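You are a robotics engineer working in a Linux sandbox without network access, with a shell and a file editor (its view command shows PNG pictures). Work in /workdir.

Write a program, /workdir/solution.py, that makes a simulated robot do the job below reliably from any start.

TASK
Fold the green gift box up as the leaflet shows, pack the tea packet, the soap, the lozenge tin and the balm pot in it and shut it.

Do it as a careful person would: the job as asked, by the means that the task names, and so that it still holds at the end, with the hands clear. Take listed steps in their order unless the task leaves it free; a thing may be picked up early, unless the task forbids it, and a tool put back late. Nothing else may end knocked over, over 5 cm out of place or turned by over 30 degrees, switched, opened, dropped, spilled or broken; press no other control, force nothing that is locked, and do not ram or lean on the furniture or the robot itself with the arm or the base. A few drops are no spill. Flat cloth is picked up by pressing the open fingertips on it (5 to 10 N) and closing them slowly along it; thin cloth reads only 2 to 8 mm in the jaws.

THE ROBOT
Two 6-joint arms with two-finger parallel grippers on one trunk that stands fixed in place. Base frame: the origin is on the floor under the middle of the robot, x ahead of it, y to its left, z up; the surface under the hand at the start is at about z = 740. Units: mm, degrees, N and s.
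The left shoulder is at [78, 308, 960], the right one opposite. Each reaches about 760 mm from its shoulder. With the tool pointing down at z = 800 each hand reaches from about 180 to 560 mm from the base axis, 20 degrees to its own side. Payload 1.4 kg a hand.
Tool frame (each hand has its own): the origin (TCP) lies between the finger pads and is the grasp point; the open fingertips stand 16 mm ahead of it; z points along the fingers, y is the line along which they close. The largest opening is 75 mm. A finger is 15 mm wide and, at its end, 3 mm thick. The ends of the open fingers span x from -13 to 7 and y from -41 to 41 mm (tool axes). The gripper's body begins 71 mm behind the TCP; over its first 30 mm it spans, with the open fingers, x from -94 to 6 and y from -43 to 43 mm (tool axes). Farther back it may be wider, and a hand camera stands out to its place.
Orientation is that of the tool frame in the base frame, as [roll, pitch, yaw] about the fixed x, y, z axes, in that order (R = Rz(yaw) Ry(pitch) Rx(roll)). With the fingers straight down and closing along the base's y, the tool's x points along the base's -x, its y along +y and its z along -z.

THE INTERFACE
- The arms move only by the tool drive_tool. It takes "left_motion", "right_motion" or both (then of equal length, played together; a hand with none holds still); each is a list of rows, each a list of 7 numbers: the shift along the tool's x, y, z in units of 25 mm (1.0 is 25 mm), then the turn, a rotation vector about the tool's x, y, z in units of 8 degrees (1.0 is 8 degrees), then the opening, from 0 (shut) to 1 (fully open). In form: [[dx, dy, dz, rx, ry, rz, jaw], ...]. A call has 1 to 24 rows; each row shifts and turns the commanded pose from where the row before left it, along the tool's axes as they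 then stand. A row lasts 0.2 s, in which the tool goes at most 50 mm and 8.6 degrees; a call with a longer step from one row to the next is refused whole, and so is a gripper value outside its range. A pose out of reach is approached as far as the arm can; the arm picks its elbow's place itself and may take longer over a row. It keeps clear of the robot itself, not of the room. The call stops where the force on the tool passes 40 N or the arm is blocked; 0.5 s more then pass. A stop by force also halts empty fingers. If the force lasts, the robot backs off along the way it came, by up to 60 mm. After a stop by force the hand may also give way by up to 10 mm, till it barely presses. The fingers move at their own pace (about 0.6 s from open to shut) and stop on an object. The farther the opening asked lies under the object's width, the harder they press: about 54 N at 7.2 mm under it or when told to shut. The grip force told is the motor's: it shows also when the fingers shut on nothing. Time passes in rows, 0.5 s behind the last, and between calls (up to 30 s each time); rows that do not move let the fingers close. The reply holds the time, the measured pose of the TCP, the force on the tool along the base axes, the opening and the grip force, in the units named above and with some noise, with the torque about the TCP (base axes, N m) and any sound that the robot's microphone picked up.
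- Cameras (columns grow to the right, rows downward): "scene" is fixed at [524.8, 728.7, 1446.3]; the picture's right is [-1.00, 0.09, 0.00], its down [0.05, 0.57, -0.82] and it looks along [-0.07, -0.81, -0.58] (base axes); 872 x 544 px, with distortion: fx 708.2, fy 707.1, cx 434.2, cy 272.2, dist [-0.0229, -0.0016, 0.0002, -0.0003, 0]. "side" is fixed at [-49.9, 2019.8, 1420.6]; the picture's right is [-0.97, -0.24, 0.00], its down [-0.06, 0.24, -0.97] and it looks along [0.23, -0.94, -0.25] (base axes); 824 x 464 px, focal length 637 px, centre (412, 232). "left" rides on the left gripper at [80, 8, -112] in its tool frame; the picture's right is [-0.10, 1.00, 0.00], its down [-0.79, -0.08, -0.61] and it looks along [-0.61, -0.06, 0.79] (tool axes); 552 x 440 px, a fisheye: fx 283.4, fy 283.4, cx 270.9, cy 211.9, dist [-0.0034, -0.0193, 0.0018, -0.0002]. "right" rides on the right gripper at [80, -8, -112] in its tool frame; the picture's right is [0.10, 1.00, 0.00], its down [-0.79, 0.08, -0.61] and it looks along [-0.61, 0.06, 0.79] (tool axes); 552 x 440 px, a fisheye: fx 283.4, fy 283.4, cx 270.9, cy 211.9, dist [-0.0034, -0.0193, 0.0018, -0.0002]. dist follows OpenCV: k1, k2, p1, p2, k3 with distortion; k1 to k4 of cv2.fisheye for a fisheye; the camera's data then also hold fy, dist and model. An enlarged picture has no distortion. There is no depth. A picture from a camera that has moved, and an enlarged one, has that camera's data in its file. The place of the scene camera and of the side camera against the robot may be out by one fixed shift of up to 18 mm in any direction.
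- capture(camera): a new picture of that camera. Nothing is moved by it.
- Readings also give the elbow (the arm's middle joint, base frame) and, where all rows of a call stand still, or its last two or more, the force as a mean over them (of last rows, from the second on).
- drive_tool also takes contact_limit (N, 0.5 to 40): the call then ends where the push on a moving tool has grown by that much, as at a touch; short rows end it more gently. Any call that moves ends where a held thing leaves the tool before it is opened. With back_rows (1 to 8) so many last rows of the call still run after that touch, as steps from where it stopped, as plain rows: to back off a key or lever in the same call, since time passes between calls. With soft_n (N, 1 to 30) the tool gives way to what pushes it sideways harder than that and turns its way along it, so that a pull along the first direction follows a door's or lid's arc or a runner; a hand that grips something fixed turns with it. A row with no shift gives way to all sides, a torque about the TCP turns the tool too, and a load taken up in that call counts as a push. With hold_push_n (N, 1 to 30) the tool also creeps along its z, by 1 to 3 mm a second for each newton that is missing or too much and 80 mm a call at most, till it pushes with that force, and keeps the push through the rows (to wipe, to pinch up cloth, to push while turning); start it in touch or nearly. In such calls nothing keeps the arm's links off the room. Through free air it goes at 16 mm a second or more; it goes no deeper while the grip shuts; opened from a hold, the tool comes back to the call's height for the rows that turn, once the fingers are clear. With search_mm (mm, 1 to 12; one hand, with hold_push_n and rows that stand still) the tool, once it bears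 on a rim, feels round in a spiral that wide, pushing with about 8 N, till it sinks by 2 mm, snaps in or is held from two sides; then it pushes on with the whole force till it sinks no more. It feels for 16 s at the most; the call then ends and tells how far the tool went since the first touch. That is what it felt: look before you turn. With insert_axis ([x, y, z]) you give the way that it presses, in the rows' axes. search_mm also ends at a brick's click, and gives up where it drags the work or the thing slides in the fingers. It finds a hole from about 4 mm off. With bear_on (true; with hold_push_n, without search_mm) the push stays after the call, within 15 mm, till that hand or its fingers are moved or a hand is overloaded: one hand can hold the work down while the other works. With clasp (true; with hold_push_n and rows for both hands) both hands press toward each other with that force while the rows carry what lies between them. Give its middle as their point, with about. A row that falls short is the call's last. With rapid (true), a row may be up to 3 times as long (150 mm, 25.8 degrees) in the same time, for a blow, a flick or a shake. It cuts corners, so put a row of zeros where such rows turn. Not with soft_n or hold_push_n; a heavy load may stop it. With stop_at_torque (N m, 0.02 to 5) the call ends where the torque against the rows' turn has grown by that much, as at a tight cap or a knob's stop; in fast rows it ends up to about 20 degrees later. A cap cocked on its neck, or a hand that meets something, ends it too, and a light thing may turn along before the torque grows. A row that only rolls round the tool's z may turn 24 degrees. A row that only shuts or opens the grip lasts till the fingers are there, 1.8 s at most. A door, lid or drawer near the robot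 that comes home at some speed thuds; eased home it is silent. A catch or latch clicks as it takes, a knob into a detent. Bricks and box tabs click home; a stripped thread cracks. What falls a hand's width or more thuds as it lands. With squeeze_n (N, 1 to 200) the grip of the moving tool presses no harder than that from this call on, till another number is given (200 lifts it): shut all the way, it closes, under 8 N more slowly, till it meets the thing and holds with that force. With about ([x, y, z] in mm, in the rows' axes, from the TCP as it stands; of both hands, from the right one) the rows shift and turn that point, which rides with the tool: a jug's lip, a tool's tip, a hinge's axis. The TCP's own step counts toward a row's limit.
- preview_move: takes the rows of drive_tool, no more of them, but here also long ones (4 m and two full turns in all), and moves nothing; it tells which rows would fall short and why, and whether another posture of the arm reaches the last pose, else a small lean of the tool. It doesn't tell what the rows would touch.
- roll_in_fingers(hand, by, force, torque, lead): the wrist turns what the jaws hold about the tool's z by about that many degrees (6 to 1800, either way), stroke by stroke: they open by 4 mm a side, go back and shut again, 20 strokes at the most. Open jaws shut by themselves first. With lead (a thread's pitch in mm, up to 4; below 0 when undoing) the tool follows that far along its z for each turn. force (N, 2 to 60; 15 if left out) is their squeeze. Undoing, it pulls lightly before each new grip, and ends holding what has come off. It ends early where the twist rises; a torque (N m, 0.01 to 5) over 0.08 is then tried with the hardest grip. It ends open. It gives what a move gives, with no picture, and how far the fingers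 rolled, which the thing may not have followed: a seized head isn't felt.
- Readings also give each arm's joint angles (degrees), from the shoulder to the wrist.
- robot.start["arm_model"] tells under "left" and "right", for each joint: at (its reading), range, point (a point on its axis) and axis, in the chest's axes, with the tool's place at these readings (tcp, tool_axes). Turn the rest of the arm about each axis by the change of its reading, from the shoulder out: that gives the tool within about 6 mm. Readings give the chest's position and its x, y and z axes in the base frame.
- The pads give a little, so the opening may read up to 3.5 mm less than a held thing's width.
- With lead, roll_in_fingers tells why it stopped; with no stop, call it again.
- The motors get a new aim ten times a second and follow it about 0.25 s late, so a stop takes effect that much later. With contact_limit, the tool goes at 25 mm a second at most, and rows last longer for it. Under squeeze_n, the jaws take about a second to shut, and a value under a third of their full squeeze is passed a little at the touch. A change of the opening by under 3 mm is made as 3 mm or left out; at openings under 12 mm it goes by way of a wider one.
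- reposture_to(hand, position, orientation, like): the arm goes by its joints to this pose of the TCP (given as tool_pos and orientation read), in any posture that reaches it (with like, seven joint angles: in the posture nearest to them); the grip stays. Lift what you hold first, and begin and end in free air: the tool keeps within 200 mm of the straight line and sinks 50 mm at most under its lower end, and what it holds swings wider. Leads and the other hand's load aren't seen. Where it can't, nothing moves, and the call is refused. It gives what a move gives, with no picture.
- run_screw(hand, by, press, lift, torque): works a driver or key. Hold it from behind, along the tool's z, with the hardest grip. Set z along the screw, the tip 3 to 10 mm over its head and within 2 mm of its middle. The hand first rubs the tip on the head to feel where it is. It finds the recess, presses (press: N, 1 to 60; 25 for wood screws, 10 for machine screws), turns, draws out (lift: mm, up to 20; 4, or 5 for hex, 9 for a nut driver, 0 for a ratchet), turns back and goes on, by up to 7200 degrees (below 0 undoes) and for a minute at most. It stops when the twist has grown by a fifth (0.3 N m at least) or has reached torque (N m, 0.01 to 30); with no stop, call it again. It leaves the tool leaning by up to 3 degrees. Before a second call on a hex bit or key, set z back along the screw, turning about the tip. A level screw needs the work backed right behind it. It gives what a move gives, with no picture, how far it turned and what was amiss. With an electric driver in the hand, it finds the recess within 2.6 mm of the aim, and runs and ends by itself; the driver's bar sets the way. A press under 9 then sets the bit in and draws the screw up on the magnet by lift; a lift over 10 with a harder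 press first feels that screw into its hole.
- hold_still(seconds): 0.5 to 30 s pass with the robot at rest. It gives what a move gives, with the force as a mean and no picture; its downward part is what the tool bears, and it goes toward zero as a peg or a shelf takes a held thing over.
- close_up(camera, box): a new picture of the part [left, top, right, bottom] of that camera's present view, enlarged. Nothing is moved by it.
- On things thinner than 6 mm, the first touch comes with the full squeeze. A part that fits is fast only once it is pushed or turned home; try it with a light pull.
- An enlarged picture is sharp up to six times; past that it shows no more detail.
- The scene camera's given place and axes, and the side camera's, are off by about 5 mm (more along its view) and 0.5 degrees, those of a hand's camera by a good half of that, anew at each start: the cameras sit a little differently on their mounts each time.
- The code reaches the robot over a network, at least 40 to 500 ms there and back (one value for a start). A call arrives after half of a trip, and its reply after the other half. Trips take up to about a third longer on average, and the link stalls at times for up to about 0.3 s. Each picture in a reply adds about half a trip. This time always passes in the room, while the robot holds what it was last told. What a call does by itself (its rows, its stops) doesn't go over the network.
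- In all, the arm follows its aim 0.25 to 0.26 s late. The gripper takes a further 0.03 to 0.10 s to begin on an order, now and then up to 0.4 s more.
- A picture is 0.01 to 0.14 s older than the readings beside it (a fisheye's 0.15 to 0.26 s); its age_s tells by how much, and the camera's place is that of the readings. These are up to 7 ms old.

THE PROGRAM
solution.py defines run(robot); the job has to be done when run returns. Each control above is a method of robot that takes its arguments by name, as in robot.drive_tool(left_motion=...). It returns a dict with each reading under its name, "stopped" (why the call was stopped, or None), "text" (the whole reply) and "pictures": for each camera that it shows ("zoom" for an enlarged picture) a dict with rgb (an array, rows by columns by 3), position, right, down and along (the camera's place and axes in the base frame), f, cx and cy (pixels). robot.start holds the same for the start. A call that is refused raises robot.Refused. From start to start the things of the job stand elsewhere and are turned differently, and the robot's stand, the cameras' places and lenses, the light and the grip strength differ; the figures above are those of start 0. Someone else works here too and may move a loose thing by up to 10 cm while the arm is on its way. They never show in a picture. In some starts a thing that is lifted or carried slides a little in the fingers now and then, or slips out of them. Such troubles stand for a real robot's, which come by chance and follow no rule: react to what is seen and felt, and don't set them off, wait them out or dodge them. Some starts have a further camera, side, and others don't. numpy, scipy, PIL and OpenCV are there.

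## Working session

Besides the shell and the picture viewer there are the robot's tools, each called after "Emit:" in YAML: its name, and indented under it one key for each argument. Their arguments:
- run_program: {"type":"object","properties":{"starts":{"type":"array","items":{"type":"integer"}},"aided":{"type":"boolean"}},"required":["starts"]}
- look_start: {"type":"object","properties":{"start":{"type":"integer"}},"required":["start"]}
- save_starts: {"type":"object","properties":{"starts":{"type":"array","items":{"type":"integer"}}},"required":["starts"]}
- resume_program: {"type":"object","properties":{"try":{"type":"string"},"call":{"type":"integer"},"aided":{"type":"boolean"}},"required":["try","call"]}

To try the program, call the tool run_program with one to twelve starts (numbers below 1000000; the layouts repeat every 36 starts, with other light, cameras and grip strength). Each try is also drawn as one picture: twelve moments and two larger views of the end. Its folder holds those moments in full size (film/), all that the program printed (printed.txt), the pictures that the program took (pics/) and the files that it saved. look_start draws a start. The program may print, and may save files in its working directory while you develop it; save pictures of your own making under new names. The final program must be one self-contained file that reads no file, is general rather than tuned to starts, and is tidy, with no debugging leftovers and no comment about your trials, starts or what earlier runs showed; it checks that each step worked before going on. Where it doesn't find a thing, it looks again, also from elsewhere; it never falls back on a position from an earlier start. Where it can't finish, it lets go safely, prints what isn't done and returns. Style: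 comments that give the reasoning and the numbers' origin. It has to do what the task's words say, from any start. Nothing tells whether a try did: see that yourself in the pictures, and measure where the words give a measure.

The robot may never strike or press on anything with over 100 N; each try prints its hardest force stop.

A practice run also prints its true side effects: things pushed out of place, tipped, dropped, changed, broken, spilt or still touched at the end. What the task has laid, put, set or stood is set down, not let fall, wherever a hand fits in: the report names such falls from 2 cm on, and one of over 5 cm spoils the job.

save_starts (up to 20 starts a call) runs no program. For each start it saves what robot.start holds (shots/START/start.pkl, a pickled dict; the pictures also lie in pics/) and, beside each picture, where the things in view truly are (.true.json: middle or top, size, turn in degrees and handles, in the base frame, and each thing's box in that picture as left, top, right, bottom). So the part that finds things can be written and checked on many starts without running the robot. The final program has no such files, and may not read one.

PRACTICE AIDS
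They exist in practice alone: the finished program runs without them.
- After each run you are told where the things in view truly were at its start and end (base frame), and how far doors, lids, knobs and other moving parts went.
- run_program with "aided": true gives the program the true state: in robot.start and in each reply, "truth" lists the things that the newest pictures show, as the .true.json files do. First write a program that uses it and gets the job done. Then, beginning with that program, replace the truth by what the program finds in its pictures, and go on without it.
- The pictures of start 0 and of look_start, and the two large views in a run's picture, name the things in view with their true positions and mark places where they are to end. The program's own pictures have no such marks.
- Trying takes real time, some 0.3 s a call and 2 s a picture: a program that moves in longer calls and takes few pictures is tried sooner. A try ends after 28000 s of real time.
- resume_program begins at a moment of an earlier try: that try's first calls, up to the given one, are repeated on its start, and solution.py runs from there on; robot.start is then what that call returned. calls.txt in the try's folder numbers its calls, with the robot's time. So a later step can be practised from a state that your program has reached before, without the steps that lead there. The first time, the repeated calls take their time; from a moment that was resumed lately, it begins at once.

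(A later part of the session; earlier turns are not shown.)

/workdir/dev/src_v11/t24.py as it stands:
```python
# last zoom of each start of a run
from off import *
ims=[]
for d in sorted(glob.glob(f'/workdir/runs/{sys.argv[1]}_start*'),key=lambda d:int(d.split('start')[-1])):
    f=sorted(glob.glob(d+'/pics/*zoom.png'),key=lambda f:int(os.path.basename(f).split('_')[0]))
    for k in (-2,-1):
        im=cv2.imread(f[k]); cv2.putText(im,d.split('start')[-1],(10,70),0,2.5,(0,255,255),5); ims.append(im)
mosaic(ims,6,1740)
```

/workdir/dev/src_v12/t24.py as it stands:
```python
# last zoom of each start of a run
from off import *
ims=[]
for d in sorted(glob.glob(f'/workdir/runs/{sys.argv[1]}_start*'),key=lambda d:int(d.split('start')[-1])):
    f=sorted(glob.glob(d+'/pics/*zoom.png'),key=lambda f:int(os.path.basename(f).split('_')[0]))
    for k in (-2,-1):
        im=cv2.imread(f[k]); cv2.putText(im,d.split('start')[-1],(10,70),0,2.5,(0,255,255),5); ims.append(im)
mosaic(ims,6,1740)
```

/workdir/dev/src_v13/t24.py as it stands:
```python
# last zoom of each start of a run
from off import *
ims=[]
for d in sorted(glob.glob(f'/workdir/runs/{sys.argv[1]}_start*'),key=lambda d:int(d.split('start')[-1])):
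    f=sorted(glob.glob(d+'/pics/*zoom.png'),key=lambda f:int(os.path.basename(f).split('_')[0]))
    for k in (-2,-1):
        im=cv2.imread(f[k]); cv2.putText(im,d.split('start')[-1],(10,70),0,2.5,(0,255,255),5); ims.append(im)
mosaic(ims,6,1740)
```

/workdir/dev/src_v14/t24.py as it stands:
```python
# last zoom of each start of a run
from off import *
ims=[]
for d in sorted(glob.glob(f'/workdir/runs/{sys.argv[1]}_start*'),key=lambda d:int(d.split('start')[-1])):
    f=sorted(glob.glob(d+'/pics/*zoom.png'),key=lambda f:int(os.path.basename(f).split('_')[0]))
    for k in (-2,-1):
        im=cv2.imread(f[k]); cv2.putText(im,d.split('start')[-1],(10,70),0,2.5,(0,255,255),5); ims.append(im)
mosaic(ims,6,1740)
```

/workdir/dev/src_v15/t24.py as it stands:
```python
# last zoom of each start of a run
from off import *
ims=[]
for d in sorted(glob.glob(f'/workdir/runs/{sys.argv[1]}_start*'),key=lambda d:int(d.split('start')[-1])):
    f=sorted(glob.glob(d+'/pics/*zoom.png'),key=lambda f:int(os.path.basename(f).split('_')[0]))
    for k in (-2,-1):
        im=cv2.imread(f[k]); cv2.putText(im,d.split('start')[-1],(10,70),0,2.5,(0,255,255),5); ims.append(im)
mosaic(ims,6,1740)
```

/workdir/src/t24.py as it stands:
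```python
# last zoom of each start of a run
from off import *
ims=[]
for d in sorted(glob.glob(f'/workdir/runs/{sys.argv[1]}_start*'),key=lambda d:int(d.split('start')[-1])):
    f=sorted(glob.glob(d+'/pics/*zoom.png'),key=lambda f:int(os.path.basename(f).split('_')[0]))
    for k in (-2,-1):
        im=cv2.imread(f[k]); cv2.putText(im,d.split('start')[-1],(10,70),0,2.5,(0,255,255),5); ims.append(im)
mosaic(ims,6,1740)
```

```bash
cd /workdir; cmp solution.py dev/final_v15.py && echo same; python3 -m py_compile solution.py && echo ok; grep -n -i -E "truth|open\(|imwrite|\.save\(|pickle|debug" solution.py | head; cd src; python3 t24.py 089; ls -la /tmp/a.png
```

```text
same
ok
-rw-r--r-- 1 agent agent 1978859 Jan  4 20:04 /tmp/a.png
```

View /tmp/a.png

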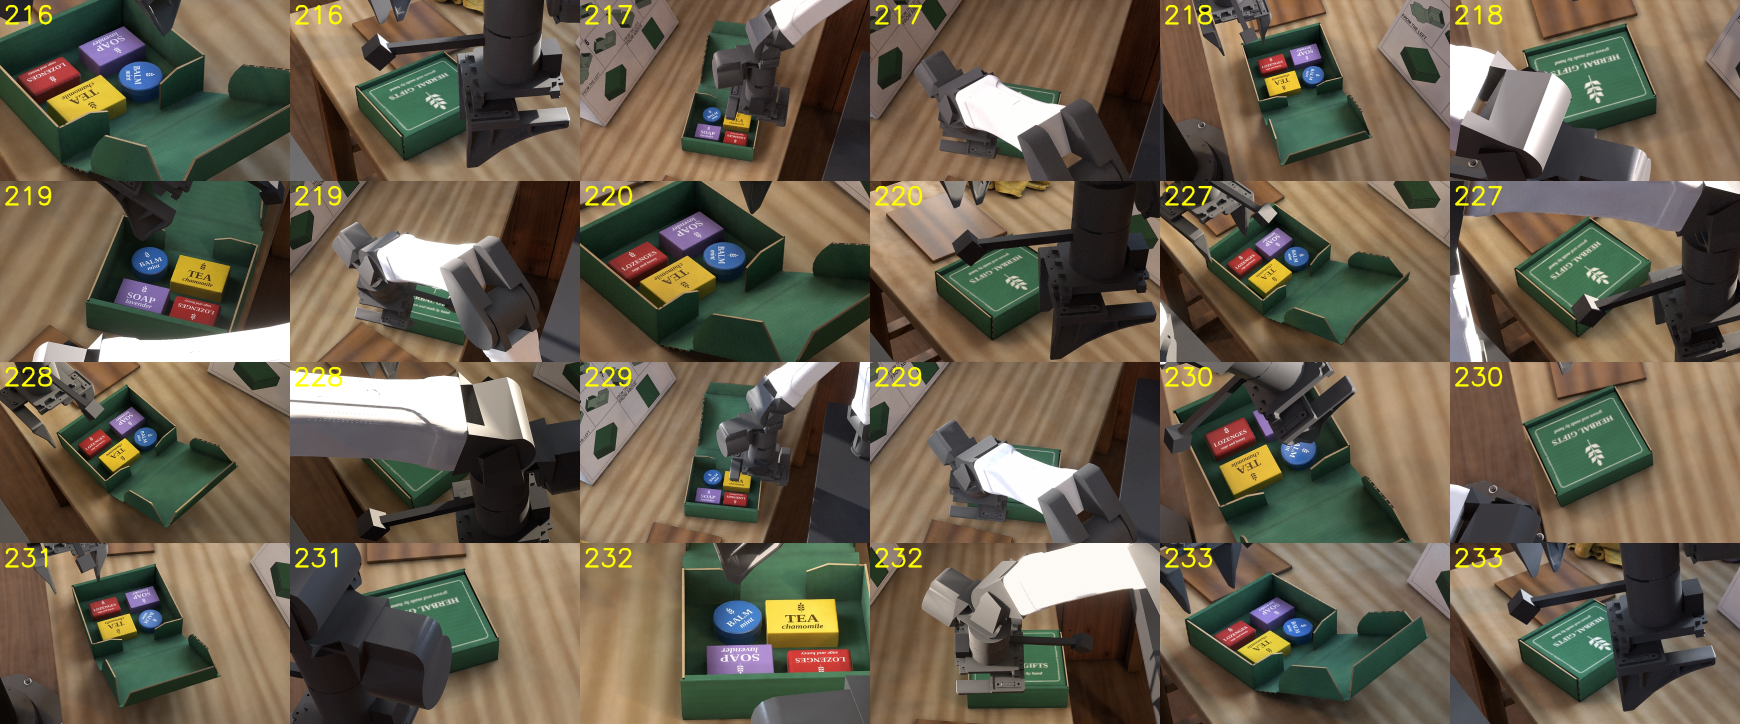

